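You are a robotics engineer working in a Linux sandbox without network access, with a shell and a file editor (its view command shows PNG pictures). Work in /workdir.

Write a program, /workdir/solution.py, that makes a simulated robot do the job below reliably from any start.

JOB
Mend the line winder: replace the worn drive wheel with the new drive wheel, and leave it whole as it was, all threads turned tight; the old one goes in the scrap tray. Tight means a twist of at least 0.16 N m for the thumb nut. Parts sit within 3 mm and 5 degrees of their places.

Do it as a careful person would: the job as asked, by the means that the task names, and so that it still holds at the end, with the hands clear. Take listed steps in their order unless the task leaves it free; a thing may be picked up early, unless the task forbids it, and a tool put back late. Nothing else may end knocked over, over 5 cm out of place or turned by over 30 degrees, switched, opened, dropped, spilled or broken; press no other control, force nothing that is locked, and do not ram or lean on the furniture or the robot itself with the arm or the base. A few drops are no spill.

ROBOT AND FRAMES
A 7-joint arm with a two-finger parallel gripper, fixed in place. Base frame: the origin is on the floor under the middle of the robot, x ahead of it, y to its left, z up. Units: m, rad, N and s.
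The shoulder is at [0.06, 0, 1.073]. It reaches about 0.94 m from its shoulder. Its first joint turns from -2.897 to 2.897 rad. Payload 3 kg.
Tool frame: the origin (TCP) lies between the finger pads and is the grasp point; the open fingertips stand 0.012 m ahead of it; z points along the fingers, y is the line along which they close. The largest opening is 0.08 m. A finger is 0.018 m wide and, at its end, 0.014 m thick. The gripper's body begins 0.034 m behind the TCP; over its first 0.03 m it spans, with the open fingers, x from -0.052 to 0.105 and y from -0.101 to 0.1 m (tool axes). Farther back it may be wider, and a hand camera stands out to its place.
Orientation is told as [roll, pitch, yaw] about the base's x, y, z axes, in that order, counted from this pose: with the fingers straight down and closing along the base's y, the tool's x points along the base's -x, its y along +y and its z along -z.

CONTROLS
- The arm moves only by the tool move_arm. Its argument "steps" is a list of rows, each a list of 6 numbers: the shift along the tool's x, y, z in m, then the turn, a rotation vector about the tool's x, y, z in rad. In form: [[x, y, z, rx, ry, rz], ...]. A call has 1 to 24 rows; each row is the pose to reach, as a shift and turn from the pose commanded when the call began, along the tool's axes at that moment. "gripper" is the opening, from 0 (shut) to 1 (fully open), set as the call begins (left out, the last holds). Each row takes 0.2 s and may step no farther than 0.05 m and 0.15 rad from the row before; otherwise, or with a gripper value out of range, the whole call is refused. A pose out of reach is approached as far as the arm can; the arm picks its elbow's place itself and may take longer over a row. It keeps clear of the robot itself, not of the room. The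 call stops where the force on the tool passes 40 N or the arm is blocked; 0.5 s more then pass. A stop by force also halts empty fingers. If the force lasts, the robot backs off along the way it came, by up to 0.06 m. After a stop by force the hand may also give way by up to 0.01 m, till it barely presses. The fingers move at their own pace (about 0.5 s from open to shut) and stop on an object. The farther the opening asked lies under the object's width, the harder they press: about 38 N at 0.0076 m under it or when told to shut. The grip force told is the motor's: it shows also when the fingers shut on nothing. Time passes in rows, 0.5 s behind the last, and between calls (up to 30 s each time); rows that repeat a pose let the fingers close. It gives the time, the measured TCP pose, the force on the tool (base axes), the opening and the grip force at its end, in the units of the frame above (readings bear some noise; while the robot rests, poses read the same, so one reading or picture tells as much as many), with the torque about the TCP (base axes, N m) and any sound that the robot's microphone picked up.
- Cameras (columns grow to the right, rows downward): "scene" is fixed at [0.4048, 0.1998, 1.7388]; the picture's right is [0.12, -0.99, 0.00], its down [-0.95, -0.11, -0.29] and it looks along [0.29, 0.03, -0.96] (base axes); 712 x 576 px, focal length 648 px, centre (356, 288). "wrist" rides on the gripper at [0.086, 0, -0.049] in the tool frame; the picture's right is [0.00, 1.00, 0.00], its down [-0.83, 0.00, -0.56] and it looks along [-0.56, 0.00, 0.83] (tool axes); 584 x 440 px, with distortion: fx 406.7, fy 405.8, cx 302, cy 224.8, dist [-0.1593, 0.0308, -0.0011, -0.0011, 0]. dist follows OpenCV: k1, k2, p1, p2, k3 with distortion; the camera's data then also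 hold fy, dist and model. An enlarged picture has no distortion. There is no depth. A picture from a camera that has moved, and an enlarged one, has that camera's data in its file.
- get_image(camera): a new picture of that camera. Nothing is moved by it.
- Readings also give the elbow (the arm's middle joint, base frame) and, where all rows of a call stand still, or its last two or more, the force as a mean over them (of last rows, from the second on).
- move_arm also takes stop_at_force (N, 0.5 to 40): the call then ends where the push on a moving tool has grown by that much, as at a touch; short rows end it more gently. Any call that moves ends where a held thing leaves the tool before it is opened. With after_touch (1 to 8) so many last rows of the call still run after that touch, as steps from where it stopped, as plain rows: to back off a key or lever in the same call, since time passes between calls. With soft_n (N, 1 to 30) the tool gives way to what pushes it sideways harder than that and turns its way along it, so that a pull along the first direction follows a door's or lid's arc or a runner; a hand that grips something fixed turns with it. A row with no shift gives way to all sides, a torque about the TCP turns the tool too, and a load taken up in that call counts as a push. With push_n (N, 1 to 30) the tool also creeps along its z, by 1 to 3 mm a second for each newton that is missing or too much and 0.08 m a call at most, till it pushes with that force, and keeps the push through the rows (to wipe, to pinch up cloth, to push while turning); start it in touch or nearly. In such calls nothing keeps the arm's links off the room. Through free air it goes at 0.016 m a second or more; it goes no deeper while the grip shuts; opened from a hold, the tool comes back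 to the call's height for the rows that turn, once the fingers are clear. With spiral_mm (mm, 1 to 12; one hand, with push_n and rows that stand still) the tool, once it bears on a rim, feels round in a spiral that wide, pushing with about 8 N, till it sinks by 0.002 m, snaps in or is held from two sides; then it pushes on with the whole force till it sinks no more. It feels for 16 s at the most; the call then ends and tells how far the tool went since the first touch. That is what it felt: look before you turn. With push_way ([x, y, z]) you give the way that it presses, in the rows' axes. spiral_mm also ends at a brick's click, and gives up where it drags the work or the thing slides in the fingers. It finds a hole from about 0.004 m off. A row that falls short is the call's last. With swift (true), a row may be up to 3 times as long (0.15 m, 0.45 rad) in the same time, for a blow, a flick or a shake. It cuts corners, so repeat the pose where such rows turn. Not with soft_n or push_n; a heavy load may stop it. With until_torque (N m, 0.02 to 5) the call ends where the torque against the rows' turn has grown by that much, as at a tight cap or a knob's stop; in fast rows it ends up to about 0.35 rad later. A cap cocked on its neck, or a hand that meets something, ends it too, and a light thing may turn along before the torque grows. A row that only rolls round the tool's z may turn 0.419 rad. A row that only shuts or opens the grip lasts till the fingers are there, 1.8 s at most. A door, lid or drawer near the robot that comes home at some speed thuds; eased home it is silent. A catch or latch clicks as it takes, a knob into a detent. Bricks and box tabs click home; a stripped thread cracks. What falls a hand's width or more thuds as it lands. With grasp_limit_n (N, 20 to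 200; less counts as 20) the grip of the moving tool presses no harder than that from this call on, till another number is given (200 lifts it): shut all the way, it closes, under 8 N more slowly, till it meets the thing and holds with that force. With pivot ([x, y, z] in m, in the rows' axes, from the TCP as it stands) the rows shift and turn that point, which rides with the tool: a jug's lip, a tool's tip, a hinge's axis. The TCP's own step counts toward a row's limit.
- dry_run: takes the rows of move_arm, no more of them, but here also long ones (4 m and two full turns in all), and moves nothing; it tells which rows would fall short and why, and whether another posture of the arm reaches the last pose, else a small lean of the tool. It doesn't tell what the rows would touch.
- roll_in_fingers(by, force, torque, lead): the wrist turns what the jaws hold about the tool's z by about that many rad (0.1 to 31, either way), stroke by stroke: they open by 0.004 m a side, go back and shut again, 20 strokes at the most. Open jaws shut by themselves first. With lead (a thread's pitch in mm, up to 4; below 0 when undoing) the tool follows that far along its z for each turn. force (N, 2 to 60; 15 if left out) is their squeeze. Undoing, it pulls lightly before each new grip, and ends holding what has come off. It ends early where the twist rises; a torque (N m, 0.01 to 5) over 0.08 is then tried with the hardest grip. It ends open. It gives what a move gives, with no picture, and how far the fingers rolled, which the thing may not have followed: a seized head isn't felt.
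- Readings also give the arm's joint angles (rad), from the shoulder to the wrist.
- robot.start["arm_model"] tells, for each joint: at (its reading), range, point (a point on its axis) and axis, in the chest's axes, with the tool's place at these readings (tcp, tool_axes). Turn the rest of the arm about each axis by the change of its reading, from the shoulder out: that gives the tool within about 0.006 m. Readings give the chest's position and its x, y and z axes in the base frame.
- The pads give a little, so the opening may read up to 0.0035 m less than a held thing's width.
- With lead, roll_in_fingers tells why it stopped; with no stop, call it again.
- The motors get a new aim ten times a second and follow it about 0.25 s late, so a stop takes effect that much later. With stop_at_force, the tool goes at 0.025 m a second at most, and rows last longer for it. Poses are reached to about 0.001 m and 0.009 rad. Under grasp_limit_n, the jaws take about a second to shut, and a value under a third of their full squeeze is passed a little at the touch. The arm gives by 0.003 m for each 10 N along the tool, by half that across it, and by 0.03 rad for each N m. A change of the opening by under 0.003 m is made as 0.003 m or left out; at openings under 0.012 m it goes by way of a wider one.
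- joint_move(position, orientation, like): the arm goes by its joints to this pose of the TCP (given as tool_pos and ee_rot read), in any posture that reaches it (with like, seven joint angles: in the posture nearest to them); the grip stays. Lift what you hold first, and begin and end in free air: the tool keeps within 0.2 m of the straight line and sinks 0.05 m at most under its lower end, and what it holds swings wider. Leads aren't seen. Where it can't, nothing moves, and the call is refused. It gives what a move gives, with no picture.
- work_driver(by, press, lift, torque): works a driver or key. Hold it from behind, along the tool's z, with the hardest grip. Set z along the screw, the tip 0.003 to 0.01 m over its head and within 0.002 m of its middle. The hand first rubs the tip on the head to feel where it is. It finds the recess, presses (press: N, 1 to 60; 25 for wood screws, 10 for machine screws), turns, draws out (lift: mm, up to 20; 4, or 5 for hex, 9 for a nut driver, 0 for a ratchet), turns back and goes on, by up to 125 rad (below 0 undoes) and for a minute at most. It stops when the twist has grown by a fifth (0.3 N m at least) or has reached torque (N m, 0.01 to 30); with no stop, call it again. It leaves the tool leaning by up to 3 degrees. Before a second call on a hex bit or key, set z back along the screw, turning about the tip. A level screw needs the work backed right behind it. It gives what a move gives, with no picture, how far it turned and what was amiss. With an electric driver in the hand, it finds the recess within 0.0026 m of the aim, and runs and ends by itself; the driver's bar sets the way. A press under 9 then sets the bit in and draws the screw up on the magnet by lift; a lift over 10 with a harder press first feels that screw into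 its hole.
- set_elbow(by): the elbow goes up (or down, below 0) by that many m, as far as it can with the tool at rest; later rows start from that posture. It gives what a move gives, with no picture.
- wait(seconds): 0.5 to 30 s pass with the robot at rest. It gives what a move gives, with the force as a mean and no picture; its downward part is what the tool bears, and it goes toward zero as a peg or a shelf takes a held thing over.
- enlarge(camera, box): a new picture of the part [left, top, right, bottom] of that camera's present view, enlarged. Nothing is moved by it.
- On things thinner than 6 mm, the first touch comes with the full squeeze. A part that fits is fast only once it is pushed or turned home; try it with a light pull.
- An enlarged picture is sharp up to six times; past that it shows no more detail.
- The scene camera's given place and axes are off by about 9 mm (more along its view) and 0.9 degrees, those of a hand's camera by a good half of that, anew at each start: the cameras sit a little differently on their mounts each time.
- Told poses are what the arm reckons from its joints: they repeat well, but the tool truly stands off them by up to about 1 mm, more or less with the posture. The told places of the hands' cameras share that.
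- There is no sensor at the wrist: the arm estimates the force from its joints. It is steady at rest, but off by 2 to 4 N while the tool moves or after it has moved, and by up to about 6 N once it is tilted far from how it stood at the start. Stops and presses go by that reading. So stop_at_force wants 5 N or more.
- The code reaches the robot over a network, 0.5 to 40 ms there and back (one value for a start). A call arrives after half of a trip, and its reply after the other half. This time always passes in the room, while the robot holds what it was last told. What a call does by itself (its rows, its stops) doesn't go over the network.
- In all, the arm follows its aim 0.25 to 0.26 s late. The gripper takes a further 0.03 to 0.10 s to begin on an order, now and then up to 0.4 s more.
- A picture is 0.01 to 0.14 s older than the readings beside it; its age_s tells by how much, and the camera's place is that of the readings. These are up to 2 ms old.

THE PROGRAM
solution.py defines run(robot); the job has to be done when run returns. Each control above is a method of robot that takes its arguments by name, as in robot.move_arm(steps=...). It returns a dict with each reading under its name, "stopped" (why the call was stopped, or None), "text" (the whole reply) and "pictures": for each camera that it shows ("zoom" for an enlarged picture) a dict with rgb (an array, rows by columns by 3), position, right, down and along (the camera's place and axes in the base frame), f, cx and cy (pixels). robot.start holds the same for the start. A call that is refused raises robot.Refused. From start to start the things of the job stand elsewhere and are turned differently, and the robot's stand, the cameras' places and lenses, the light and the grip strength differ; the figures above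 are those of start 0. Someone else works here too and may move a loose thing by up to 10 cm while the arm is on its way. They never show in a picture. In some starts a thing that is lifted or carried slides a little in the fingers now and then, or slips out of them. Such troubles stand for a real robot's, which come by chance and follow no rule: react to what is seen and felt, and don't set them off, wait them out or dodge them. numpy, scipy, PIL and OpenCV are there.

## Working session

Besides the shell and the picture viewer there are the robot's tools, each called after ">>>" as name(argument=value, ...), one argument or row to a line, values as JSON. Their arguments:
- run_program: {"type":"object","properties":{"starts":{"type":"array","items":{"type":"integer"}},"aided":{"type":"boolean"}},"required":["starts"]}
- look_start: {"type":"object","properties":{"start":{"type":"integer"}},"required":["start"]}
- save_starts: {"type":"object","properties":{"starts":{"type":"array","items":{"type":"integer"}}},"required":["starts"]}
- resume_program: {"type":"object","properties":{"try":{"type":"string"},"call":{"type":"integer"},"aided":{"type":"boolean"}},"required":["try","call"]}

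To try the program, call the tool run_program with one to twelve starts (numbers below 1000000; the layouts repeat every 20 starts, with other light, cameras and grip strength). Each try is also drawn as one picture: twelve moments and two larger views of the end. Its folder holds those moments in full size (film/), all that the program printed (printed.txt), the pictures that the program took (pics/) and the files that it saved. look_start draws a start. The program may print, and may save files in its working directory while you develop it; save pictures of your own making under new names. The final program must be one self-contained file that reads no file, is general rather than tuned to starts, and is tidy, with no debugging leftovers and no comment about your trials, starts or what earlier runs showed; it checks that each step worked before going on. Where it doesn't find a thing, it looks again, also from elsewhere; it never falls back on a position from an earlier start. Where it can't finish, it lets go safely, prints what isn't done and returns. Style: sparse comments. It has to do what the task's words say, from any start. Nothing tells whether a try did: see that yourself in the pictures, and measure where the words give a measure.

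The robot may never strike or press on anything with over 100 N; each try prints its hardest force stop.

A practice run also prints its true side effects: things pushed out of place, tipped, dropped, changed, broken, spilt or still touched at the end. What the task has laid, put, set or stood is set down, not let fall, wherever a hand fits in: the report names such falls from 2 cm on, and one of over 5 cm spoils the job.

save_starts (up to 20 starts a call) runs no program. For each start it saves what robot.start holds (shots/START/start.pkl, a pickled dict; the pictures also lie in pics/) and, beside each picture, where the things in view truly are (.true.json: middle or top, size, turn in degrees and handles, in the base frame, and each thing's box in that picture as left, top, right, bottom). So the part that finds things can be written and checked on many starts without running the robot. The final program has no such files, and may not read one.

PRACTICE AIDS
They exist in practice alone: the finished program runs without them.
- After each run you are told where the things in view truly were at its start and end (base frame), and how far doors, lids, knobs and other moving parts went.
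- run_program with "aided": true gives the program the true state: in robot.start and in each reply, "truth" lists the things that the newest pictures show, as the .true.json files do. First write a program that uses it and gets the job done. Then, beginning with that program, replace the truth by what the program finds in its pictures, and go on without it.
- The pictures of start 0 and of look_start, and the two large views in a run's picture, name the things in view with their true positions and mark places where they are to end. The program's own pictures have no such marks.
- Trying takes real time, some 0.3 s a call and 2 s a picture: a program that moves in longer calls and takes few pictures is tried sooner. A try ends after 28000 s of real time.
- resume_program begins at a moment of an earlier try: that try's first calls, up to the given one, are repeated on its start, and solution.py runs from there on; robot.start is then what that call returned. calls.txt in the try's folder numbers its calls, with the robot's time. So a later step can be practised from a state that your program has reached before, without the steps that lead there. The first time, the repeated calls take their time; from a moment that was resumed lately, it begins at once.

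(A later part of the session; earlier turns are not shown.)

View /workdir/pics/a.png

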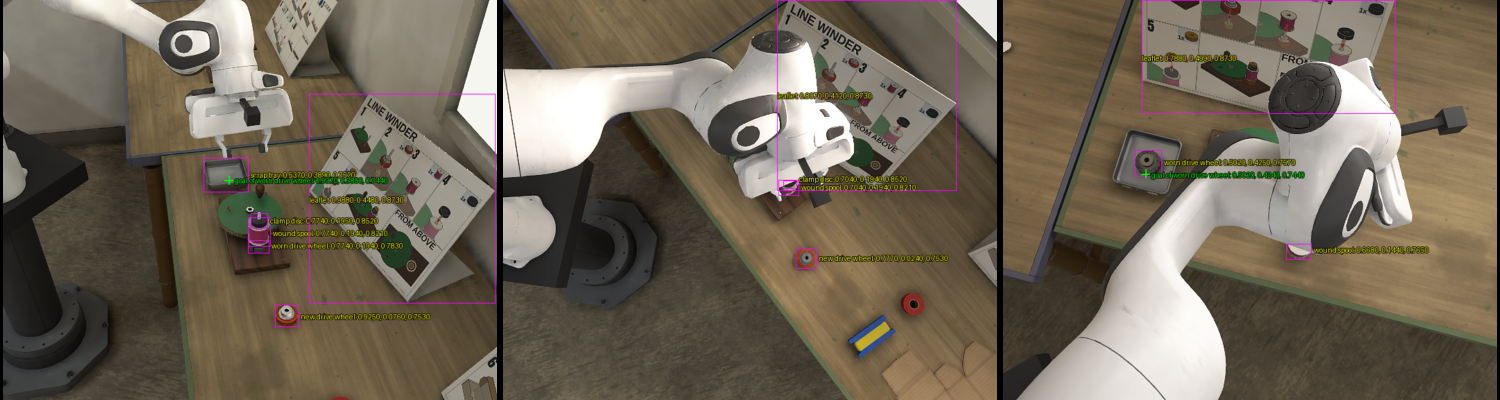

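```bash
cd /workdir; ls; wc -l src/*.py; cat src/f_job.py
```

```text
dev
pics
runs
shots
solution.py
src
start0
  101 src/a_geom.py
  134 src/b_shapes.py
  284 src/c_vision.py
  166 src/d_arm.py
  130 src/e_bench.py
  548 src/f_job.py
 1363 total


# ---------------------------------------------------------------- the job

FINGER_ROOM, MARGIN = .022, .012
# Turn from the arm's bearing, pitch and height over the spindle's tip.
CALIBRATION_VIEWS = ((3.1, .7, .07), (2.4, 0, .045), (1.2, 0, .1), (0, 0, .045), (0, -.4, .06), (-1.3, .3, .09),
                     (-1.3, 0, .045))


class Job:
    def __init__(self, robot):
        self.robot, self.arm, self.bench = robot, Arm(robot), None
        self.last_seen, self.bad_poses = {}, []
        self.access = None      # the yaw at which the leaning hand got at the spindle
        self.handy, self.tight, self.steps = True, False, self.plan()

    # ------------------------------------------------------------ moving among the things

    def gaps(self, poses, opening, load=None):
        points, radii = hand_balls(opening)
        if load:
            points, radii = np.r_[points, load.hull], np.r_[radii, np.zeros(len(load.hull))]
        R, wrist = attitude(poses[:, 3:]), wrist_of(poses)[0]
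        across = unit(np.cross(R[..., 2], wrist - poses[:, :3]))
        joint = wrist[:, None] + np.array([[-.07], [0], [.07]]) * across[:, None]
        points = np.concatenate([poses[:, None, :3] + points @ R.transpose(0, 2, 1), joint], 1)
        return self.bench.gaps(points, np.r_[radii, .06, .07, .06])

    def route(self, goal):
        """Up, across and down, at the lowest height that keeps the hand and its load clear."""
        arm = self.arm
        stops = [arm.pose, goal]
        keep_level = arm.held and self.handy and not leans_out(np.array(stops)).any()
        if abs(goal[3] - arm.pose[3]) > .5 and not keep_level:
            stops[1:1] = [pose * [1, 1, 1, 1, 0, 0] for pose in stops]
        for z in max(arm.p[2], goal[2], self.bench.level + (0 if arm.held else .09)) + np.arange(0, .25, .0125):
            way = [shifted(pose, Z * (z - pose[2])) for pose in stops]
            if self.gaps(path_through(way, .012), arm.width, arm.held).min() > MARGIN:
                break
        return *way, goal

    def travel(self, goal):
        self.arm.go(*self.route(goal), pace=.02 if self.arm.held else .03)

    def choose(self, poses, costs, opening, least, then=None):
        """The index of the cheapest pose that the arm reaches from above with the least gap given, or None.

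        With then, a second pose for each must be as feasible."""
        stages = np.stack([shifted(poses, Z * lift) for lift in (0, .015, .035, .06)] + [then] * (then is not None))
        short = np.maximum(*wrist_of(stages[[0, -1]].reshape(-1, 6))[1].reshape(2, -1))
        costs = costs + 2 * np.maximum(short + .015, 0) + .05 * np.maximum(off_middle(poses) - 2.4, 0)
        costs += .004 * abs(poses[:, 3] - self.arm.pose[3]) + .03 * leans_out(poses)
        blocked = sum((norm(flat(poses[:, :3] - bad[:3])) < .03) & (abs(poses[:, 3] - bad[3]) < .3)
                      for bad in self.bad_poses)
        costs += .2 * blocked
        fit = np.flatnonzero((short < .001) & (off_middle(poses) < YAW_SWING) & (blocked < 3))
        fit = fit[costs[fit].argsort()]
        for batch in np.array_split(fit, len(fit) // 150 + 1) if len(fit) else ():
            gaps = np.min([self.gaps(stage[batch], opening) for stage in stages], 0)
            ranks = (costs[batch] + 200 * (np.maximum(.02 - gaps, 0) ** 2).sum(1)).argsort()
            for k in batch[ranks][gaps[ranks].min(1) > least][:6]:
                if self.arm.can_reach(*self.route(shifted(poses[k], Z * .06)), poses[k]):
                    return k
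        return None

    def view_of(self, target, distance, pitch):
        """A picture of the target, taken with a clear line of sight."""
        arm = self.arm
        options = grid(distance + np.array([0, .05, .12]), around(18), (pitch, pitch - .3))
        aimed = np.array([arm.viewpoint(target, *option) for option in options])
        poses = within_reach(aimed)
        rays = poses[:, :3] + attitude(poses[:, 3:]) @ arm.mount[0] - target
        sight = self.bench.gaps(target + np.linspace(.2, 1, 12)[:, None] * rays[:, None], 0).min(1)
        costs = options[:, 0] + .2 * (pitch - options[:, 2]) + 2 * norm(poses - aimed) + 8 * np.maximum(.015 - sight, 0)
        k = self.choose(poses, costs, arm.width, MARGIN)
        return arm.look() if k is None else arm.glance(*self.route(poses[k]))

    def back_off(self):
        """Lifts the hand out from among the things."""
        arm, bench = self.arm, self.bench
        height = bench.tip + .015 if norm(flat(arm.p - bench.spindle)) < .06 else bench.ground(arm.p) + .04
        with suppress(Mishap):
            arm.feel(shifted(arm.pose, Z * max(height - arm.bottom, .01)), .008, 20)

    def unwind(self):
        """Sets a flipped wrist right, high above the bench."""
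        arm, side = self.arm, bearing(self.arm.p - SHOULDER)
        if abs(arm.reply['joint angles'][4]) > 2:
            place = flat(SHOULDER) + .5 * heading(side) + Z * (self.bench.level + .4)
            with suppress(Mishap):
                arm.go(shifted(arm.pose, Z * (place[2] - arm.p[2])), np.r_[place, arm.pose[3:]])
            with suppress(Mishap):
                arm.call(self.robot.joint_move, position=place.tolist(), orientation=[0, 0, side],
                         like=[side, 0, 0, 2, 0, 1.2, 0])

    # ------------------------------------------------------------ the survey

    def overview(self, target):
        arm = self.arm
        pose = within_reach(arm.viewpoint(target, .38, bearing(target - SHOULDER) + np.pi, rad(27)))
        return arm.glance(shifted(pose, Z * max(arm.p[2] - pose[2], 0)), pose)

    def sightings(self):
        """Guesses at the crank's place: from the first pictures, then from a sweep of the hand's camera."""
        arm = self.arm
        for picture in self.robot.start['pictures'].values():
            yield find_crank(View(picture))
        height, ahead = arm.p[2] + .05, bearing(arm.p - SHOULDER)
        for side in ahead + np.array([0, .6, 1.2, -.6, -1.2]):
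            yield find_crank(arm.glance(np.r_[flat(SHOULDER) + .5 * heading(side) + Z * height, side, 0, 0]))
            yield find_crank(View(self.robot.get_image(camera='scene')['pictures']['scene']))

    def find_winder(self):
        for guess in self.sightings():
            view = None if guess is None else self.overview(guess)
            crank = view and find_crank(view)
            if crank is None:
                continue
            self.arm.tint = view.balance(crank + np.concatenate([circle(r, 0, 60)[0] for r in (.12, .14, .16)]))
            places = crank + CRANK_GAP * heading(around(180))
            merits = [sum(best_shift([view], standing(shape, p), np.zeros((1, 3)))[0] for shape in (SPOOL, NUT))
                      for p in places]
            if max(merits) > 1:
                return view, places[np.argmax(merits)], crank
        raise Trouble('the line winder was not found')

    def calibrate(self, views, spindle, crank):
        """Fits the camera's mount and the winder's place to all pictures at once."""
        offset, R = self.arm.mount

        def build(x):
            self.arm.mount = offset + x[:3], R @ turn(x[3:6])
            for view in views:
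                view.mount_on(self.arm.mount)
            return [standing(shape, x[6:9]) for shape in STACK[1:]] + [standing(CRANK, np.r_[x[9:], x[8]])]

        sigma = [.007] * 3 + [.01] * 8
        x = adjust(views, build, np.r_[np.zeros(6), spindle, crank[:2]], sigma, (.024, .016, .008), marker=place_marks)
        x = adjust(views, build, x, sigma, (12, 8, 8, 5, 5, 3, 3, 2))
        bodies = build(x)
        good = min(agreement(views, body, [b for b in bodies if b is not body]) for body in bodies) > .38
        return good, x[6:9], np.r_[x[9:], x[8]]

    def survey(self):
        view, spindle, crank = self.find_winder()
        along = unit(crank - spindle)
        views = [view, self.overview(spindle + .3 * along), self.overview(spindle - .15 * along)]
        for twist in (0, .25):
            for side, pitch, height in CALIBRATION_VIEWS:
                R = attitude([bearing(spindle - SHOULDER) + side + twist, pitch, 0])
                views.append(self.arm.glance(pose_of(spindle + Z * (SPINDLE.height + height), R)))
            good, spindle, crank = self.calibrate(views, spindle, crank)
            if good:
                break
        else:
            raise Trouble('the parts on the spindle were not recognised')
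        bench = self.bench = Bench(spindle, crank)
        bench.find_knob(views)
        bench.find_tray(views[:3], bench.bodies())
        bench.find_card(views[:4])
        bench.map_room(views[:4])
        self.last_seen[NEW] = spindle - .15 * along
        for score, wheel in self.candidates(NEW, views[:3])[:1]:
            if score > .4 and wheel.upright:
                bench.parts[NEW] = bench.settled(wheel)

    # ------------------------------------------------------------ finding loose things

    def candidates(self, shape, views):
        """Where a part may lie, by pictures from afar: (agreement, body), the best first."""
        bench, found = self.bench, []
        others = bench.bodies(but=shape)
        axes = [Z, *heading(around(12))] + ([] if shape.two_way else [-Z])
        for view in views:
            size = view.f[0] * shape.radius / (view.eye[2] - bench.level)
            seeds = [uv for paint in (shape.paint, 'white')[:1 + (shape is SPOOL)] for uv in view.blobs(paint, size, 40)
                     if bench.shows_top(view.eye, view.onto_plane(uv, bench.level + shape.height / 2)[0])]
            for uv in seeds[:10]:
                ground = bench.ground(view.onto_plane(uv, bench.level + .04)[0])
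                place = view.onto_plane(uv, ground + shape.height / 2)[0]
                guesses = [Body(shape, place, axis).set_on(ground) for axis in axes]
                found.append(match([view], guesses, grid(span(.022, .002), span(.022, .002), [0]),
                                   [.003, .003, .001, .1, .1, .1], others, tries=2))
            found.append(match([view], [standing(shape, bench.spindle)], grid([0], [0], np.arange(0, .02, .002)),
                               [.001, .001, .002, 0, 0, 0], others))
        return sorted((f for f in found if self.plausible(f[1])), key=lambda f: -f[0])

    def plausible(self, body):
        clash = min(thing.gap(body.pos[None])[0] for thing in self.bench.bodies(but=body.shape)) < .003
        return body.lowest > self.bench.level - .008 and (not clash or self.bench.on_spindle(body))

    def examine(self, guess):
        """The whole pose of a part, from two close pictures: (agreement, body)."""
        shape, settled = guess.shape, self.bench.settled
        views = [self.view_of(guess.pos, .18, pitch) for pitch in (rad(40), 0)]
        tilts = rad([30, 60, 90] if shape.two_way else [30, 60, 90, 120, 150])
        axes = [Z, -Z, *(heading(a) * np.sin(tilt) + Z * np.cos(tilt) for tilt, a in grid(tilts, around(12)))]
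        guesses = [guess] + [Body(shape, guess.pos, axis) for axis in axes]
        shifts = grid(span(.008, .002), span(.008, .002), span(.012, .003))
        others, sigma = self.bench.bodies(but=shape), [.003] * 3 + [.2] * 3
        _, body = match(views, guesses, shifts, sigma, others, tries=6)
        _, body = polish(views, body, sigma, others)
        ends = [polish(views, settled(end), [.002, .002, .0007, .02, .02, .05], others) for end in (body, body.reversed)]
        score, body = max(ends, key=lambda end: (support(views, end[1], others) - .22).sum())
        return score, settled(body.reversed if shape.two_way and body.axis[2] < 0 else body)

    def search(self, shape):
        """Looks around till a part is seen beyond doubt; failing that, takes the best likeness."""
        bench, tried, least, best = self.bench, [], .4, None
        hint = flat(self.last_seen[shape]) + Z * bench.level
        for along, back in ((0, 0), (-.2, 0), (.2, 0), (0, .1), (0, -.1), (.4, 0), (-.35, 0), (0, 0)):
            view = self.view_of(hint + along * bench.along + back * bench.back, .33, rad(30))
            for score, guess in self.candidates(shape, [view])[:2]:
                if score > .25 and all(norm(guess.pos - p) > .004 for p in tried):
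                    tried.append(guess.pos)
                    score, body = self.examine(guess)
                    if score > least and self.plausible(body):
                        least, best = score, body
                    if least > .55:
                        return best
        if best is None:
            raise Trouble(f'the {shape.name} was not found')
        return best

    def locate(self, shape):
        if shape not in self.bench.parts:
            self.bench.parts[shape] = self.search(shape)
        return self.bench.parts[shape]

    def confirm(self, shape):
        """Looks whether a part is still about where it is believed to be, and refines its place."""
        body = self.bench.parts[shape]
        score, body = match([self.arm.look()], [body], grid(span(.012, .001), span(.012, .001), [0]),
                            [.003, .003, 0] + [0 if body.upright else .02] * 3, self.bench.bodies(but=shape))
        if score < .3:
            raise Mishap(f'the {shape.name} is not where it was')
        self.bench.parts[shape] = body
        return body

    def check_grip(self):
        """Measures how the held part sits in the fingers, where it may have slid down."""
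        arm = self.arm
        views, others, sigma = [arm.look()], self.bench.bodies(), [.0005, .0005, .001, 0, 0, 0]
        guesses = [arm.load.moved(-Z * slide) for slide in np.arange(-.003, .013, .003)]
        kept = polish(views, arm.load, sigma, others)
        slid = match(views, guesses, grid([0], [0], span(.002, .0005)), sigma, others)
        score, body = slid if slid[0] > kept[0] + .06 else kept
        if score > .25:
            arm.held = body.seen_from(arm.p, arm.R)

    def look_for_tray(self):
        bench = self.bench
        hint = bench.spindle + .3 * bench.along if bench.tray is None else bench.tray.pos
        for along in (0, -.12, .12, -.45):
            view = self.view_of(flat(hint) + Z * bench.level + along * bench.along, .33, rad(27))
            if bench.find_tray([view], bench.bodies()):
                return
        raise Trouble('the scrap tray was not found')

    # ------------------------------------------------------------ picking up

    def working_grips(self, body):
        """Poses that hold a part as it is held on the spindle."""
        shape, frame = body.shape, frame_on(body.axis)
        R = frame @ attitude(grid(around(48), [shape.lean], [0]))
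        point = body.foot + body.axis * shape.hold[0]
        return pose_of(point - R[..., 2] * (.002 if shape.lean else 0), R)

    def other_grips(self, body, opening):
        """Poses that hold a part anyhow, each with the tilt that is left when it is set down again."""
        spin, lean = grid(bearing(body.axis) + around(24), around(120) - np.pi).T
        R = frame_on(body.axis) @ attitude(np.c_[spin, lean, np.zeros(len(spin))])
        points = body.waist - .002 * R[..., 2]
        lift = np.maximum(body.lowest + .0012 - points[:, 2] - (R[:, 2] @ fingertips(opening).T).min(1), 0)
        poses = pose_of(points + lift[:, None] * Z, R)
        if body.shape.two_way:
            lean = (lean + np.pi / 2 - rad(8)) % np.pi - np.pi / 2 + rad(8)
        left = abs(lean - np.clip(lean, rad(-25), rad(45)))
        easy = (abs(poses[:, 4] - rad(8)) < rad(52)) & (abs(poses[:, 5]) < rad(25)) & (lift < .011)
        return poses[easy], (left + .03 * abs(poses[:, 4]) + .1 * abs(poses[:, 5]))[easy]

    def plan_grip(self, body):
        """(pose, width of the part there, opening, whether it is the working grip)."""
        shape = body.shape
        poses = self.working_grips(body)
        poses = poses[(abs(poses[:, 4] - shape.lean) < rad(25)) & (abs(poses[:, 5]) < rad(20))]
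        costs = .02 * off_middle(poses) * (shape is NUT and self.bench.on_spindle(body))
        if shape.lean and self.access is not None:
            costs += .01 * abs(poses[:, 3] - self.access)
        for room in (FINGER_ROOM, .008):
            width = shape.hold[1]
            if body.axis[2] > 0 and (k := self.choose(poses, costs, width + room, -.0005)) is not None:
                return poses[k], width, width + room, True
            width = shape.waist[1]
            others, tilts = self.other_grips(body, width + room)
            if (k := self.choose(others, tilts, width + room, 0)) is not None:
                return others[k], width, width + room, False
        raise Cramped(f'the {shape.name} lies where the hand cannot take it')

    def approach(self, body, pose):
        """Brings the open fingers down around a part, taking aim twice on the way."""
        arm, bench = self.arm, self.bench
        height = max(.05, bench.tip + .03 - pose[2]) if bench.on_spindle(body) else .06
        self.travel(shifted(pose, Z * height))
        for lower, pace in ((.02, .005), (0, .003)):
            seen = self.confirm(body.shape)
            pose, body = shifted(pose, flat(seen.pos - body.pos)), seen
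            arm.settle(shifted(pose, Z * height))
            height = lower
            if arm.feel(shifted(pose, Z * height), pace) and arm.p[2] > pose[2] + .002:
                raise Obstructed('the hand met something on its way down')
        return body

    def unscrew(self, nut):
        """Turns the nut back to the start of its thread and a little more; gives where it then is."""
        arm, start, lead = self.arm, self.bench.level + THREAD_START, THREAD_PITCH / (2 * np.pi)
        left = max(start - nut.foot[2], 0) / lead
        while left > -7:
            if 'come off' in arm.screw(-min(left + 9, 16), .5):
                return Body(NUT, arm.p - Z * (NUT.hold[0] - NUT.height / 2))
            left -= max(-arm.reply['fingers rolled'], 2)
            nut = Body(NUT, nut.pos).set_on(start - max(left, 0) * lead)
            arm.settle(np.r_[nut.foot + Z * NUT.hold[0], arm.pose[3], 0, 0])
        return nut

    def pick(self, body):
        arm, bench, shape = self.arm, self.bench, body.shape
        pose, width, opening, self.handy = self.plan_grip(body)
        threaded = bench.on_spindle(body)
        arm.open(opening)
        body = self.approach(body, pose)
        if threaded and shape is NUT:
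            body = self.unscrew(body)
        if threaded and shape.lean:
            self.access = pose[3]
        arm.shut()
        if abs(arm.grip - width) > .003:
            arm.open(opening)
            raise Mishap(f'the fingers missed the {shape.name}')
        del bench.parts[shape]
        held = body.seen_from(arm.p, arm.R)
        arm.held = Body(shape, held.pos * [1, 0, 1], unit(held.axis * [1, 0, 1]))
        if not threaded:
            arm.rise(.025, pace=.008)
        elif arm.feel(shifted(arm.pose, Z * (bench.tip + .015 - arm.load.lowest)), .005, 15):
            arm.open(opening)
            raise Mishap(f'the {shape.name} sticks on the spindle')
        self.check_grip()

    # ------------------------------------------------------------ setting down

    def lower(self, to):
        """Lowers the load till it touches something; gives how far above the given height it then is."""
        arm = self.arm
        free = arm.bottom - to - .008
        if not (free > .002 and arm.feel(shifted(arm.pose, -Z * free), .005)):
            arm.feel(shifted(arm.pose, Z * (to - .008 - arm.bottom)), .0015, 5)
        if arm.bottom > to + .003:
            self.check_grip()
        return arm.bottom - to

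    def release(self, rest):
        arm, bench, body = self.arm, self.bench, self.arm.load
        arm.open(arm.grip + FINGER_ROOM)
        self.last_seen[body.shape] = body.pos
        arm.rise(max(.05, bench.tip + .03 - arm.p[2]) if bench.on_spindle(body) else .05, pace=.012)
        if body.upright:
            bench.parts[body.shape] = Body(body.shape, body.pos).set_on(rest)
            self.confirm(body.shape)

    def placings(self, feet, pitches):
        """Poses that put the load's lowest point at the given places, and the load's tilt in each."""
        held = self.arm.held
        options = grid(np.arange(len(feet)), around(36), pitches)
        which, R = options[:, 0].astype(int), attitude(np.c_[options[:, 1:], np.zeros(len(options))])
        under = flat(R @ held.pos) + Z * (R[:, 2] @ self.arm.tips.T).min(1)[:, None]
        return pose_of(feet[which] - under, R), which, held.shape.tilt(R @ held.axis)

    def level_pitch(self):
        """The pitch at which the load stands upright."""
        axis = self.arm.held.axis
        if self.arm.held.shape.two_way and axis[2] > 0:
            axis = -axis
        return np.arctan2(axis[0], -axis[2])

    def set_down(self, feet, costs):
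        arm, shape = self.arm, self.arm.held.shape
        pitch = self.level_pitch()
        pitches = [pitch]
        if not self.handy:
            pitches = rad(np.arange(-42, 59, 2))
            poses, _, _ = self.placings(flat(arm.p)[None] + Z * self.bench.level, pitches)
            pitches = pitches[self.gaps(poses[:len(pitches)], arm.grip)[:, 0] > -.001]
            pitches = np.unique(np.clip(pitch, pitches[[0, 2]], pitches[[-1, -3]]))
        poses, which, tilts = self.placings(feet, pitches)
        # The part will be taken up again: in the working grip or, if left on its side, with the opposite lean.
        then = np.c_[feet[which] + Z * shape.hold[0], poses[:, 3:] * [1, 0, 0] + [0, shape.lean, 0]]
        then[tilts > 1] = poses[tilts > 1] + [0, 0, .003, np.pi, 0, 0]
        k = self.choose(poses, costs[which] + tilts, arm.grip + FINGER_ROOM, -.001, then)
        if k is None:
            raise Obstructed(f'there is no place to set the {shape.name} down')
        rest = feet[which[k], 2]
        self.travel(shifted(poses[k], Z * .03))
        if self.lower(rest) > .012:
            self.bench.room[norm(flat(self.bench.cells - arm.load.pos)) < .05] = 0
            raise Mishap('something is in the way')
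        self.release(rest)

    def park(self):
        self.set_down(*self.bench.spots(self.arm.held.shape, self.arm.p, .012 if self.handy else .03))

    def scrap(self):
        self.set_down(flat(self.bench.tray.pos)[None] + Z * (self.bench.level + TRAY_FLOOR), np.zeros(1))

    def thread_on(self):
        """Lowers the load over the spindle onto its seat."""
        arm, bench, shape = self.arm, self.bench, self.arm.held.shape
        rest = bench.level + (THREAD_START if shape is NUT else shape.seat)
        poses, _, _ = self.placings(flat(bench.spindle)[None] + Z * rest, [self.level_pitch()])
        k = self.choose(poses, .02 * off_middle(poses) * (shape is NUT), arm.grip + FINGER_ROOM, -.004)
        if k is None:
            raise Obstructed('the hand cannot get at the spindle')
        self.travel(shifted(poses[k], Z * (bench.tip + .018 - rest)))
        self.check_grip()
        R = attitude(poses[k, 3:])
        over = pose_of(flat(bench.spindle) + Z * (bench.tip + .008 + shape.height / 2) - R @ arm.held.pos, R)
        arm.go(over, pace=.005)
        arm.settle(over)
        entered = shifted(over, Z * (max(rest - .003, bench.tip - .012) - arm.load.lowest))
        if arm.feel(entered, .0015, 5) and arm.load.lowest > bench.tip - (.005 if shape is NUT else .009):
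            arm.move([[0] * 6] * 6, push_n=7, spiral_mm=5, push_way=(arm.R.T @ -Z).tolist())
        if self.lower(rest) > (.0035 if shape is NUT else .01):
            raise Mishap(f'the {shape.name} does not go down the spindle')
        self.release(rest)

    def tighten(self):
        """Turns the nut down till it resists, then harder; the fingers may slip at that, if the nut stays firm."""
        def resists(by, times):
            return 'rose to the torque' in self.arm.screw(by, times * TIGHT)

        return any(resists(31, 1.15) and (resists(1, 1.6) or resists(1, 1.15)) for _ in range(5))

    def fasten(self):
        """Starts the nut on its thread, takes it anew about the spindle's axis and turns it tight."""
        arm, bench = self.arm, self.bench
        self.thread_on()
        pose = pose_of(bench.spindle + Z * (THREAD_START + NUT.hold[0]), attitude([arm.pose[3], 0, 0]))
        self.travel(shifted(pose, Z * .02))
        arm.feel(pose, .003)
        arm.settle(pose)
        firm = self.tighten()
        arm.rise(.05, pace=.012)
        home = standing(NUT, bench.spindle)
        score, nut = self.examine(home)
        if not (firm and score > .35 and norm(nut.pos - home.pos) < .003):
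            raise Mishap('the thumb nut is not tight on its seat')
        bench.parts[NUT], self.tight = nut, True

    # ------------------------------------------------------------ the steps

    def parked(self, body):
        return body.upright and body.lowest < self.bench.level + .003

    def scrapped(self, body):
        self.look_for_tray()
        return self.bench.in_tray(body.pos, .01) and body.lowest < self.bench.level + TRAY_FLOOR + .004

    def seated(self, body):
        return self.bench.on_spindle(body) and body.lowest < self.bench.level + body.shape.seat + .003

    def bring(self, shape, deliver, arrived):
        """Takes a part from wherever it is to where it belongs, starting anew after each mishap."""
        arm, parts, mishap = self.arm, self.bench.parts, None
        for _ in range(12):
            try:
                if arm.held:
                    self.park()
                body = self.locate(shape)
                if arrived(body) and mishap is not Slipped:
                    return
                self.pick(body)
                (deliver if self.handy or shape is WORN else self.park)()
                mishap = None
            except Mishap as reason:
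                if mishap is type(reason) is Cramped:
                    raise
                print(f'Trying again: {reason}.')
                mishap = type(reason)
                self.last_seen[shape] = parts.pop(shape).pos if shape in parts else arm.p
                self.back_off()
                if mishap is Obstructed:
                    self.bad_poses.append(arm.pose)
                    self.unwind()
        raise Trouble(f'the {shape.name} could not be put in its place')

    def plan(self, mounted=(NUT, DISC, SPOOL), strays=()):
        """The steps in their order: (words, shape, how it is delivered, whether it has arrived)."""
        def fetched(body):
            return self.parked(body) and all(norm(body.pos - stray.pos) > .02 for stray in strays)

        return [*((f'take the {s.name} off', s, self.park, self.parked) for s in mounted),
                ('scrap the worn drive wheel', WORN, self.scrap, self.scrapped),
                *((f'fetch the {b.shape.name}', b.shape, self.park, fetched) for b in strays if b.shape is not WORN),
                *((f'put the {s.name} on', s, self.thread_on, self.seated) for s in (NEW, SPOOL, DISC)),
                ('turn the thumb nut tight', NUT, self.fasten, lambda nut: self.tight)]

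    def work(self):
        """Does the steps. A part that has strayed too close to the spindle is fetched once that is bare."""
        self.survey()
        parts, strays = self.bench.parts, {}
        while self.steps:
            _, shape, deliver, arrived = self.steps[0]
            try:
                self.bring(shape, deliver, arrived)
                del self.steps[0]
            except Cramped as reason:
                if shape in strays:
                    raise
                print(f'Making room: {reason}.')
                strays[shape] = parts[shape]
                mounted = [s for s in (NUT, DISC, SPOOL, NEW) if s in parts and self.bench.on_spindle(parts[s])]
                self.steps = self.plan(mounted, strays.values())

    def withdraw(self):
        """Sets down whatever is still held and takes the hand away."""
        arm = self.arm
        with suppress(Trouble):
            if arm.held:
                self.park()
        with suppress(Trouble):
            if arm.held:
                rest = self.bench.ground(arm.load.pos)
                self.lower(rest)
                self.release(rest)
        with suppress(Trouble):
            arm.rise(.08, pace=.015)


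def run(robot):
    job = Job(robot)
    try:
        job.work()
        print('The line winder is mended.')
    except Trouble as reason:
        print(f'Giving up: {reason}. Not done: {", ".join(step[0] for step in job.steps)}.')
    finally:
        job.withdraw()
```

```bash
cd /workdir; cat src/d_arm.py src/e_bench.py
```

```text
# ---------------------------------------------------------------- the arm

def wrist_of(poses):
    """The middle of the wrist joint, and by how much the arm falls short of it."""
    z = attitude(poses[..., 3:])[..., 2]
    flange = poses[..., :3] - .207 * z
    home = SHOULDER - flange
    wrist = flange + .088 * unit(home - (home * z).sum(-1, keepdims=True) * z)
    return wrist, norm(wrist - SHOULDER) - .711


def within_reach(poses):
    poses = np.array(poses)
    for _ in range(3):
        poses[..., :3] -= unit(flat(poses[..., :3] - SHOULDER)) * np.maximum(wrist_of(poses)[1], 0)[..., None]
    return poses


def off_middle(poses):
    return abs(poses[..., 3] - bearing(poses[..., :3] - SHOULDER) - YAW_MIDDLE)


def leans_out(poses):
    """Whether the hand leans about in line with the forearm, from where a swing would flip the wrist."""
    return (poses[..., 4] > .3) & (poses[..., 3] - bearing(poses[..., :3] - SHOULDER) > 2.9)


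def path_through(poses, pace):
    legs = []
    for a, b in zip(poses, poses[1:]):
        n = int(max(norm(b[:3] - a[:3]) / pace, abs(b[3:] - a[3:]).sum() / .11)) + 1
        legs.append(a + (b - a) * np.arange(1, n + 1)[:, None] / n)
    return within_reach(np.concatenate(legs))


def fingertips(opening):
    return grid((-.009, .009), np.array([-1, 1]) * (opening / 2 + .014), [.012])


def hand_balls(opening):
    """The hand as balls in the tool's frame: middles and radii."""
    finger = Y * opening / 2 + np.r_[grid((-.009, 0, .009), (0, .014), (.012, .002)),
                                     grid((-.0105, .0105), (.002, .014, .026), (-.01, -.022))]
    camera = np.array([.091, 0, -.068])
    corners = np.r_[finger, finger * [1, -1, 1],
                    camera + grid(*[(-.021, 0, .021)] * 3) @ [[-.56, 0, .83], [0, 1, 0], [-.83, 0, -.56]],
                    grid((-.019, .019), span(.102, .01275), [-.034]), grid((-.03, .03), (-.1, .1), (-.06, -.1)),
                    grid((-.056, -.04), (-.017, 0, .017), (-.043, -.063, -.082))]
    groups = [(corners, 0), (camera[None], .021), (np.linspace([.03, 0, -.1], [.08, 0, -.075], 5), .012),
              (grid([0], span(.085, .0085), [-.053]), .019), (grid([0], span(.075, .015), [-.076]), .031),
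              (grid([-.04], [0], (-.058, -.068)), .016), (grid([0], (-.07, -.045), [-.128]), .034),
              (grid([0], (.063, .078, .093), [-.112]), .013), (grid([0], [0], (-.14, -.17, -.21, -.26)), .055)]
    return np.concatenate([g for g, _ in groups]), np.concatenate([np.full(len(g), r) for g, r in groups])


class Arm:
    def __init__(self, robot):
        self.robot, self.held, self.grip, self.tint = robot, None, 0.0, np.zeros(2)
        self.note(robot.start)
        camera = robot.start['pictures']['wrist']
        self.mount = self.R.T @ (camera['position'] - self.p), self.R.T @ axes_of(camera)

    def note(self, reply):
        self.p, self.R = np.array(reply['tool_pos']), attitude(reply['ee_rot'][::-1])
        self.pose, self.width, self.reply = pose_of(self.p, self.R), reply['grip_width'], reply
        return reply['stopped'] or ''

    def call(self, control, **arguments):
        """Runs a control and tells why it stopped."""
        try:
            return self.note(control(**arguments))
        except self.robot.Refused as reason:
            raise Mishap(f'a move was refused ({reason})') from None

    @property
    def load(self):
        return self.held.moved(self.p, self.R)

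    @property
    def tips(self):
        """The corners of the fingertips and the hull of the load, in the tool's frame."""
        return np.r_[fingertips(self.width), self.held.hull] if self.held else fingertips(self.width)

    @property
    def bottom(self):
        return self.p[2] + (self.tips @ self.R[2]).min()

    def rows(self, path):
        """The rows for a path; their turns may grow beyond half a circle."""
        q = Rotation.from_matrix(self.R.T @ attitude(path[:, 3:])).as_quat()
        q *= np.cumprod(np.sign((q * np.r_[[[0, 0, 0, 1]], q[:-1]]).sum(1)))[:, None]
        turns = unit(q[:, :3]) * 2 * np.arctan2(norm(q[:, :3]), q[:, 3])[:, None]
        return np.c_[(path[:, :3] - self.p) @ self.R, turns].tolist()

    def move(self, rows, **options):
        """Runs one call and tells whether it ended at a touch that was asked for."""
        stopped = self.call(self.robot.move_arm, steps=rows, **options)
        if self.held and ('left the tool' in stopped or self.width < self.grip - .006):
            name = self.held.shape.name
            self.open(self.grip + .01)      # the empty fingers may have shut on the spindle
            raise Slipped(f'the {name} slipped from the fingers')
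        if stopped and 'as was asked' not in stopped and 'spiral_mm' not in options:
            raise Obstructed(stopped)
        return bool(stopped)

    def go(self, *poses, pace=.03, **options):
        path = path_through([self.pose, *poses], pace)
        for part in np.array_split(path, (len(path) + 23) // 24):
            if self.move(self.rows(part), **options):
                return True
            if norm(part[-1, :3] - self.p) > .015 or np.trace(self.R.T @ attitude(part[-1, 3:])) < 2.99:
                raise Obstructed('the arm fell short')
        return False

    def settle(self, pose):
        for _ in range(2):
            if norm(pose[:3] - self.p) > .0003:
                self.move(self.rows(np.array([pose, pose])))

    def rise(self, by, **options):
        return self.go(shifted(self.pose, Z * by), **options)

    def feel(self, goal, pace, force=6):
        """Moves till a touch. The force reading is unsteady, so only a touch that repeats counts."""
        left = np.inf
        while self.go(goal, pace=pace, stop_at_force=force):
            before, left = left, norm(goal[:3] - self.p)
            if left > before - .0015:
                return True
        return False

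    def can_reach(self, *poses):
        path = path_through([self.pose, *poses], .05)
        keep = np.unique(np.linspace(0, len(path) - 1, 24).round().astype(int))
        with suppress(self.robot.Refused):
            return 'fall short' not in self.robot.dry_run(steps=self.rows(path[keep]))['text']

    def open(self, width):
        self.held = None
        self.move([[0] * 6] * 2, gripper=float(min(width / .08, 1)))

    def shut(self):
        self.move([[0] * 6] * 3, gripper=0)
        self.grip = self.width

    def screw(self, by, torque):
        """Turns the nut along its thread, downward if by is positive, and tells why that ended."""
        lead = np.copysign(1000 * THREAD_PITCH, by)
        return self.call(self.robot.roll_in_fingers, by=float(by), force=18, torque=torque, lead=float(lead))

    def look(self):
        picture = self.robot.get_image(camera='wrist')['pictures']['wrist']
        return View(picture, (self.p, self.R), self.mount, self.width, self.tint)

    def glance(self, *poses):
        """A picture from the last pose, or from as far as the arm gets."""
        with suppress(Mishap):
            self.go(*poses)
        return self.look()

    def viewpoint(self, target, distance, yaw, pitch):
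        """The pose from which the camera looks at the target."""
        R = attitude([yaw, pitch, 0])
        return pose_of(target - R @ (self.mount[0] + distance * self.mount[1][:, 2]), R)


# ---------------------------------------------------------------- the bench

class Bench:
    """What is known of the bench and the things on it."""
    CELL = .005

    def __init__(self, spindle, crank):
        self.spindle, self.level, self.tip = spindle, spindle[2], spindle[2] + SPINDLE.height
        self.along = unit(flat(crank - spindle))
        self.back = np.cross(self.along, Z) * np.sign(np.cross(self.along, Z) @ (spindle - SHOULDER))
        self.board = Box(spindle + self.along * BOARD_MIDDLE + Z * BOARD_SIZE[2] / 2,
                         turn(Z * bearing(self.along)), BOARD_SIZE)
        self.crank = standing(CRANK, crank)
        self.fixtures = [self.crank, standing(SPINDLE, spindle)]
        self.obstacles = [self.board, standing(FITTING, crank), standing(SLEEVE, spindle)]
        self.parts = {shape: standing(shape, spindle) for shape in STACK}
        self.tray = self.card = None
        steps = span(.55, self.CELL)
        self.cells = spindle + steps[:, None, None] * self.along + steps[None, :, None] * self.back

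    def bodies(self, but=None):
        return self.fixtures + [body for shape, body in self.parts.items() if shape is not but]

    def on_spindle(self, body):
        return norm(flat(body.pos - self.spindle)) < .004 and body.upright

    def in_tray(self, point, margin=0.0):
        return abs((point - self.tray.pos) @ self.tray.R)[:2].max() < TRAY_WIDTH / 2 - margin

    def ground(self, point):
        """The height of what a loose thing would rest on there."""
        if norm(flat(point - self.crank.pos)) < CRANK.radius:
            return self.level + CRANK.seat + CRANK.height
        if self.board.gap(flat(point) + Z * self.board.pos[2]) < 0:
            return self.level + BOARD_SIZE[2]
        return self.level + (TRAY_FLOOR if self.tray and self.in_tray(point) else 0)

    def shows_top(self, eye, point):
        """Whether the line of sight to a point ends on the bench rather than on the floor or the card."""
        return point @ self.back > self.front and not (self.card and self.card.gap(np.linspace(eye, point, 40)).min() < 0)

    def settled(self, body):
        """A part that seems to rest nearly square on a flat place rests so exactly."""
        axis = max((Z, -Z, unit(flat(body.axis))), key=lambda axis: axis @ body.axis)
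        square, ground = Body(body.shape, body.pos, axis), self.ground(body.pos)
        return square.set_on(ground) if axis @ body.axis > .985 and abs(square.lowest - ground) < .006 else body

    def gaps(self, points, radii):
        """For each row of balls, the least distance to the bench and to each thing on it."""
        walls = [Box(self.tray.pos + self.tray.R @ heading(a) * (TRAY_WIDTH / 2 - .002),
                     self.tray.R @ turn(Z * a), np.array([.004, TRAY_WIDTH, TRAY_HEIGHT]))
                 for a in around(4) if self.tray]
        gaps = [points[..., 2] - self.level] + [thing.gap(points) for thing in self.bodies() + self.obstacles + walls]
        return np.stack([(gap - radii).min(-1) for gap in gaps], -1)

    def find_knob(self, views):
        def dark(knob):
            middle = knob.to_world(grid(span(.004, .004), span(.004, .004), (.003, .012, .02, .03, .038)))
            return np.nanmean(share(views, middle, 'green') + share(views, middle, 'wood'))

        base = self.crank.foot - Z * CRANK.seat
        knob = min((standing(KNOB, base + KNOB_ARM * heading(a)) for a in around(72)), key=dark)
        self.fixtures.append(knob)
        self.obstacles.append(standing(FITTING, base + HOOK_ARM * heading(bearing(knob.pos - base) + KNOB_TO_HOOK)))

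    def find_tray(self, views, bodies):
        """Looks for a grey square of the tray's size with something else around it."""
        grey = np.nan_to_num(2 * share(views, self.cells + Z * TRAY_HEIGHT * .8, 'grey', bodies) - 1)
        steps, fits = span(.11, self.CELL), []
        offsets = steps[:, None, None] * self.along + steps[None, :, None] * self.back
        for angle in around(48)[:12]:
            out = abs(offsets @ turn(Z * angle)).max(-1) - TRAY_WIDTH / 2
            inside, border = out < 0, (out > .002) & (out < .022)
            merit = cv2.filter2D(grey, -1, inside / inside.sum() - border / border.sum())
            fits.append((merit.max(), angle, self.cells.reshape(-1, 3)[merit.argmax()]))
        merit, angle, place = max(fits, key=lambda fit: fit[0])
        if merit > 1.1:
            self.tray = Box(place + Z * TRAY_HEIGHT / 2, turn(Z * angle), np.array([TRAY_WIDTH, TRAY_WIDTH, TRAY_HEIGHT]))
        return merit > 1.1

    def find_card(self, views):
        """The instruction card leans back from the front edge of the pale patch behind the winder."""
        pale = (share(views, self.cells, 'grey', self.bodies()) > .3) & ((self.cells - self.spindle) @ self.back > 0)
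        if self.tray:
            pale &= self.tray.gap(self.cells) > .02
        patches, count = ndimage.label(ndimage.binary_opening(pale, np.ones((3, 3))))
        sizes = np.bincount(patches.ravel())[1:]
        if not count or sizes.max() < 80:
            return
        points = self.cells[patches == sizes.argmax() + 1]
        backs = heading(bearing(self.back) + span(.7, .02))
        depths = points @ backs.T
        front = depths < depths.min(0) + .012
        k = front.sum(0).argmax()
        back, side = backs[k], np.cross(backs[k], Z)
        steps = np.median(points[front[:, k]] @ side) + span(CARD_WIDTH, self.CELL)
        line = back * depths[:, k].min() + steps[:, None] * side + Z * self.level
        stretches, _ = ndimage.label(~(share(views, line + back * .01, 'wood', self.bodies()) > .9))
        first, last = line[stretches == stretches[len(line) // 2]][[0, -1]]
        up = back * np.sin(CARD_LEAN) + Z * np.cos(CARD_LEAN)
        self.card = Box((first + last) / 2 + up * CARD_HEIGHT / 2, np.c_[side, up, np.cross(side, up)],
                        np.array([max(norm(last - first), CARD_WIDTH) + .01, CARD_HEIGHT, .02]))
        self.obstacles.append(self.card)

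    def map_room(self, views):
        """For each cell of bare bench, the room around it and its distance from the bench's edge."""
        bare = share(views, self.cells, 'wood', self.bodies()) > .45
        specks, _ = ndimage.label(~bare, np.ones((3, 3)))
        room = ndimage.distance_transform_edt(bare | (np.bincount(specks.ravel()) < 8)[specks]) * self.CELL
        areas, _ = ndimage.label(room > .02)
        top = np.isin(areas, areas[(areas > 0) & (self.board.gap(self.cells) < .04)])
        if not top.any():
            raise Trouble('no free place on the bench')
        outline = cv2.convexHull(cv2.findNonZero(top.astype(np.uint8)))
        whole = cv2.fillConvexPoly(np.zeros(top.shape, np.uint8), outline, 1)
        self.room, self.inland = room * top, ndimage.distance_transform_edt(whole) * self.CELL + .02
        self.front = (self.cells[top] @ self.back).min() - .04

    def spots(self, shape, near, spare):
        """Free places for a part, with their costs: close by, clear of the other parts and of the edge."""
        cells, room, inland = (a[::4, ::4] for a in (self.cells, self.room, self.inland))
        cost = norm(flat(cells - near)) + 1.5 * np.maximum(.11 - inland, 0)
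        for other in self.parts.values():
            apart = norm(flat(cells - other.pos))
            room = np.minimum(room, apart - other.shape.radius - .012)
            cost += 1.5 * np.maximum((.14 if {shape, other.shape} == {SPOOL, NEW} else .07) - apart, 0)
        free = room > shape.radius + spare
        return cells[free], cost[free]
```

```bash
cd /workdir; cat src/a_geom.py src/b_shapes.py
```

```text
"""Mend the line winder: swap its drive wheel, rebuild the stack and tighten the thumb nut."""
import itertools
import warnings
from contextlib import suppress
from dataclasses import dataclass, field

import cv2
import numpy as np
from scipy import ndimage
from scipy.spatial.transform import Rotation

X, Y, Z = np.eye(3)
DOWN = np.diag([-1.0, 1.0, -1.0])
SHOULDER = np.array([0.06, 0.0, 1.073])
YAW_MIDDLE, YAW_SWING = .785, 2.72      # the wrist's range, counted from the arm's bearing
rad = np.radians
warnings.filterwarnings('ignore', 'Gimbal lock')


class Trouble(Exception):
    """The job cannot go on."""


class Mishap(Trouble):
    """A step did not go as planned and may be tried anew."""


class Slipped(Mishap):
    """The load has left the fingers."""


class Cramped(Mishap):
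    """There is no room to grip a part."""


class Obstructed(Mishap):
    """The hand does not get where it should."""


# ---------------------------------------------------------------- geometry

def norm(v):
    return np.sqrt((v * v).sum(-1))


def unit(v):
    return v / (norm(v)[..., None] + 1e-12)


def flat(v):
    return v * np.array([1.0, 1.0, 0.0])


def heading(a):
    return np.stack([np.cos(a), np.sin(a), np.zeros_like(a)], -1)


def bearing(v):
    return np.arctan2(v[..., 1], v[..., 0])


def around(n):
    return np.arange(n) * 2 * np.pi / n


def span(half, step):
    return np.arange(-round(half / step), round(half / step) + 1) * step


def grid(*axes):
    return np.stack(np.meshgrid(*axes, indexing='ij'), -1).reshape(-1, len(axes)).astype(float)


def turn(w):
    return cv2.Rodrigues(np.asarray(w, float))[0]


def tilt_of(axis):
    return np.arccos(np.clip(axis[..., 2], -1, 1))


def frame_on(axis):
    side = np.array([-axis[1], axis[0], 0.0])
    return turn((unit(side) if norm(side) > 1e-9 else X) * tilt_of(axis))


def attitude(angles):
    """The tool's axes for [yaw, pitch, roll]."""
    return Rotation.from_euler('ZYX', angles).as_matrix() @ DOWN


def pose_of(p, R):
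    """[x, y, z, yaw, pitch, roll], with the yaw on the branch that the wrist can turn to."""
    angles = Rotation.from_matrix(R @ DOWN).as_euler('ZYX')
    lowest = bearing(p - SHOULDER) + YAW_MIDDLE - np.pi
    angles[..., 0] = (angles[..., 0] - lowest) % (2 * np.pi) + lowest
    return np.concatenate([p, angles], -1)


def shifted(pose, by):
    return pose + np.r_[by, 0, 0, 0]


# ---------------------------------------------------------------- the machine

@dataclass(eq=False)
class Shape:
    """A body of revolution; heights count from its underside."""
    name: str
    solids: list                                # (radius, from, to)
    rings: list = field(default_factory=list)   # (radius, height) of its edges
    paint: str = ''
    skin: list = field(default_factory=list)    # (radius, height) where the paint shows
    seat: float = 0.0                           # underside above the bench when assembled
    hold: tuple = ()                            # height of the TCP and width, in the working grip
    waist: tuple = ()                           # middle and width of the part to grip when it has toppled
    lean: float = 0.0                           # pitch of the tool in the working grip
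    two_way: bool = False                       # both ends are alike

    @property
    def height(self):
        return max(s[2] for s in self.solids)

    @property
    def radius(self):
        return max(s[0] for s in self.solids)

    def tilt(self, axis):
        return tilt_of(abs(axis) if self.two_way else axis)


@dataclass
class Body:
    """A shape with the place of its middle and the direction of its axis."""
    shape: Shape
    pos: np.ndarray
    axis: np.ndarray = field(default_factory=Z.copy)

    @property
    def foot(self):
        return self.pos - self.axis * self.shape.height / 2

    @property
    def lowest(self):
        side = np.sin(tilt_of(self.axis))
        return self.foot[2] + min(z * self.axis[2] - r * side for r, *ends in self.shape.solids for z in ends)

    @property
    def upright(self):
        return self.shape.tilt(self.axis) < rad(10)

    @property
    def hull(self):
        return self.to_world(np.concatenate([circle(r, z, 16)[0] for r, *ends in self.shape.solids for z in ends]))

    @property
    def waist(self):
        return self.foot + self.axis * self.shape.waist[0]

    @property
    def reversed(self):
        return Body(self.shape, 2 * self.waist - self.pos, -self.axis)

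    def to_world(self, points):
        return self.foot + points @ frame_on(self.axis).T

    def to_own(self, points):
        return (points - self.foot) @ frame_on(self.axis)

    def moved(self, p, R=np.eye(3)):
        return Body(self.shape, p + R @ self.pos, R @ self.axis)

    def seen_from(self, p, R):
        return Body(self.shape, R.T @ (self.pos - p), R.T @ self.axis)

    def set_on(self, z):
        return self.moved(Z * (z - self.lowest))

    def gap(self, points):
        own = self.to_own(points)
        out = norm(own[..., :2])
        return np.min([outside(np.stack([out - r, abs(own[..., 2] - (a + b) / 2) - (b - a) / 2], -1))
                       for r, a, b in self.shape.solids], 0)


@dataclass
class Box:
    pos: np.ndarray
    R: np.ndarray
    size: np.ndarray

    def gap(self, points):
        return outside(abs((points - self.pos) @ self.R) - self.size / 2)


def outside(excess):
    return norm(np.maximum(excess, 0)) + np.minimum(excess.max(-1), 0)


def circle(r, z, n):
    return r * heading(around(n)) + z * Z, heading(around(n) + np.pi / 2)


def standing(shape, base):
    """The shape as it sits in the assembled winder, over the given point of the bench."""
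    return Body(shape, base + Z * (shape.seat + shape.height / 2))


# The spindle stands far above spool and wheel: the tool leans, so that it passes between palm and camera.
LEAN = rad(43)
NUT = Shape('thumb nut', [(.009, 0, .004), (.015, .004, .014)],
            [(.015, .0043), (.0149, .0137), (.0045, .0137), (.009, .0002), (.0045, .0003)],
            'gold', [(.01, .014), (.015, .009), (.012, .004)], .118, (.014, .029), (.009, .029))
DISC = Shape('clamp disc', [(.0189, 0, .012)], [(.0189, .0003), (.0189, .0117), (.0058, 0), (.0058, .012)],
             'black', [(.012, 0), (.012, .012), (.0188, .006)], .106, (.0135, .0365), (.006, .0365), two_way=True)
SPOOL = Shape('wound spool', [(.025, 0, .004), (.022, .004, .046), (.025, .046, .05)],
              [(.025, .0004), (.025, .0035), (.025, .0465), (.025, .0496), (.022, .004), (.022, .046),
               (.0061, 0), (.0061, .05)],
              'magenta', [(.0221, .012), (.0221, .025), (.0221, .038)], .056, (.032, .0435), (.025, .0435),
              LEAN, two_way=True)
NEW, WORN = (Shape(name, [(.024, 0, .016), (.012, .016, .026)],
                   [(.024, .002), (.024, .014), (.0168, .0002), (.0168, .0158), (.012, .0255), (.0044, 0), (.0044, .025)],
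                   paint, [(.02, 0), (.02, .016), (.0241, .008)], .030, (.031, .023), (.008, .047), LEAN)
             for name, paint in (('new drive wheel', 'orange'), ('worn drive wheel', 'dull')))
STACK = (WORN, SPOOL, DISC, NUT)
CRANK = Shape('crank disc', [(.08, 0, .016)], [(.08, .016)], 'green', [(.07, .016), (.03, .016)], .029)
SPINDLE = Shape('spindle', [(.012, 0, .030), (.004, .030, .134)])
SLEEVE = Shape('room kept about the thin spindle', [(.007, 0, .134)])
KNOB = Shape('crank knob', [(.014, 0, .05)], seat=.045)
FITTING = Shape('hook or nut on the crank', [(.013, 0, .013)], seat=.045)
CRANK_GAP, KNOB_ARM, HOOK_ARM, KNOB_TO_HOOK = .105, .06, .053, rad(100)
THREAD_START, THREAD_PITCH, TIGHT = .1255, .00125, .16
BOARD_SIZE, BOARD_MIDDLE = np.array([.26, .13, .02]), .075
TRAY_WIDTH, TRAY_HEIGHT, TRAY_FLOOR = .11, .025, .004
CARD_WIDTH, CARD_HEIGHT, CARD_LEAN = .42, .33, rad(36)
```

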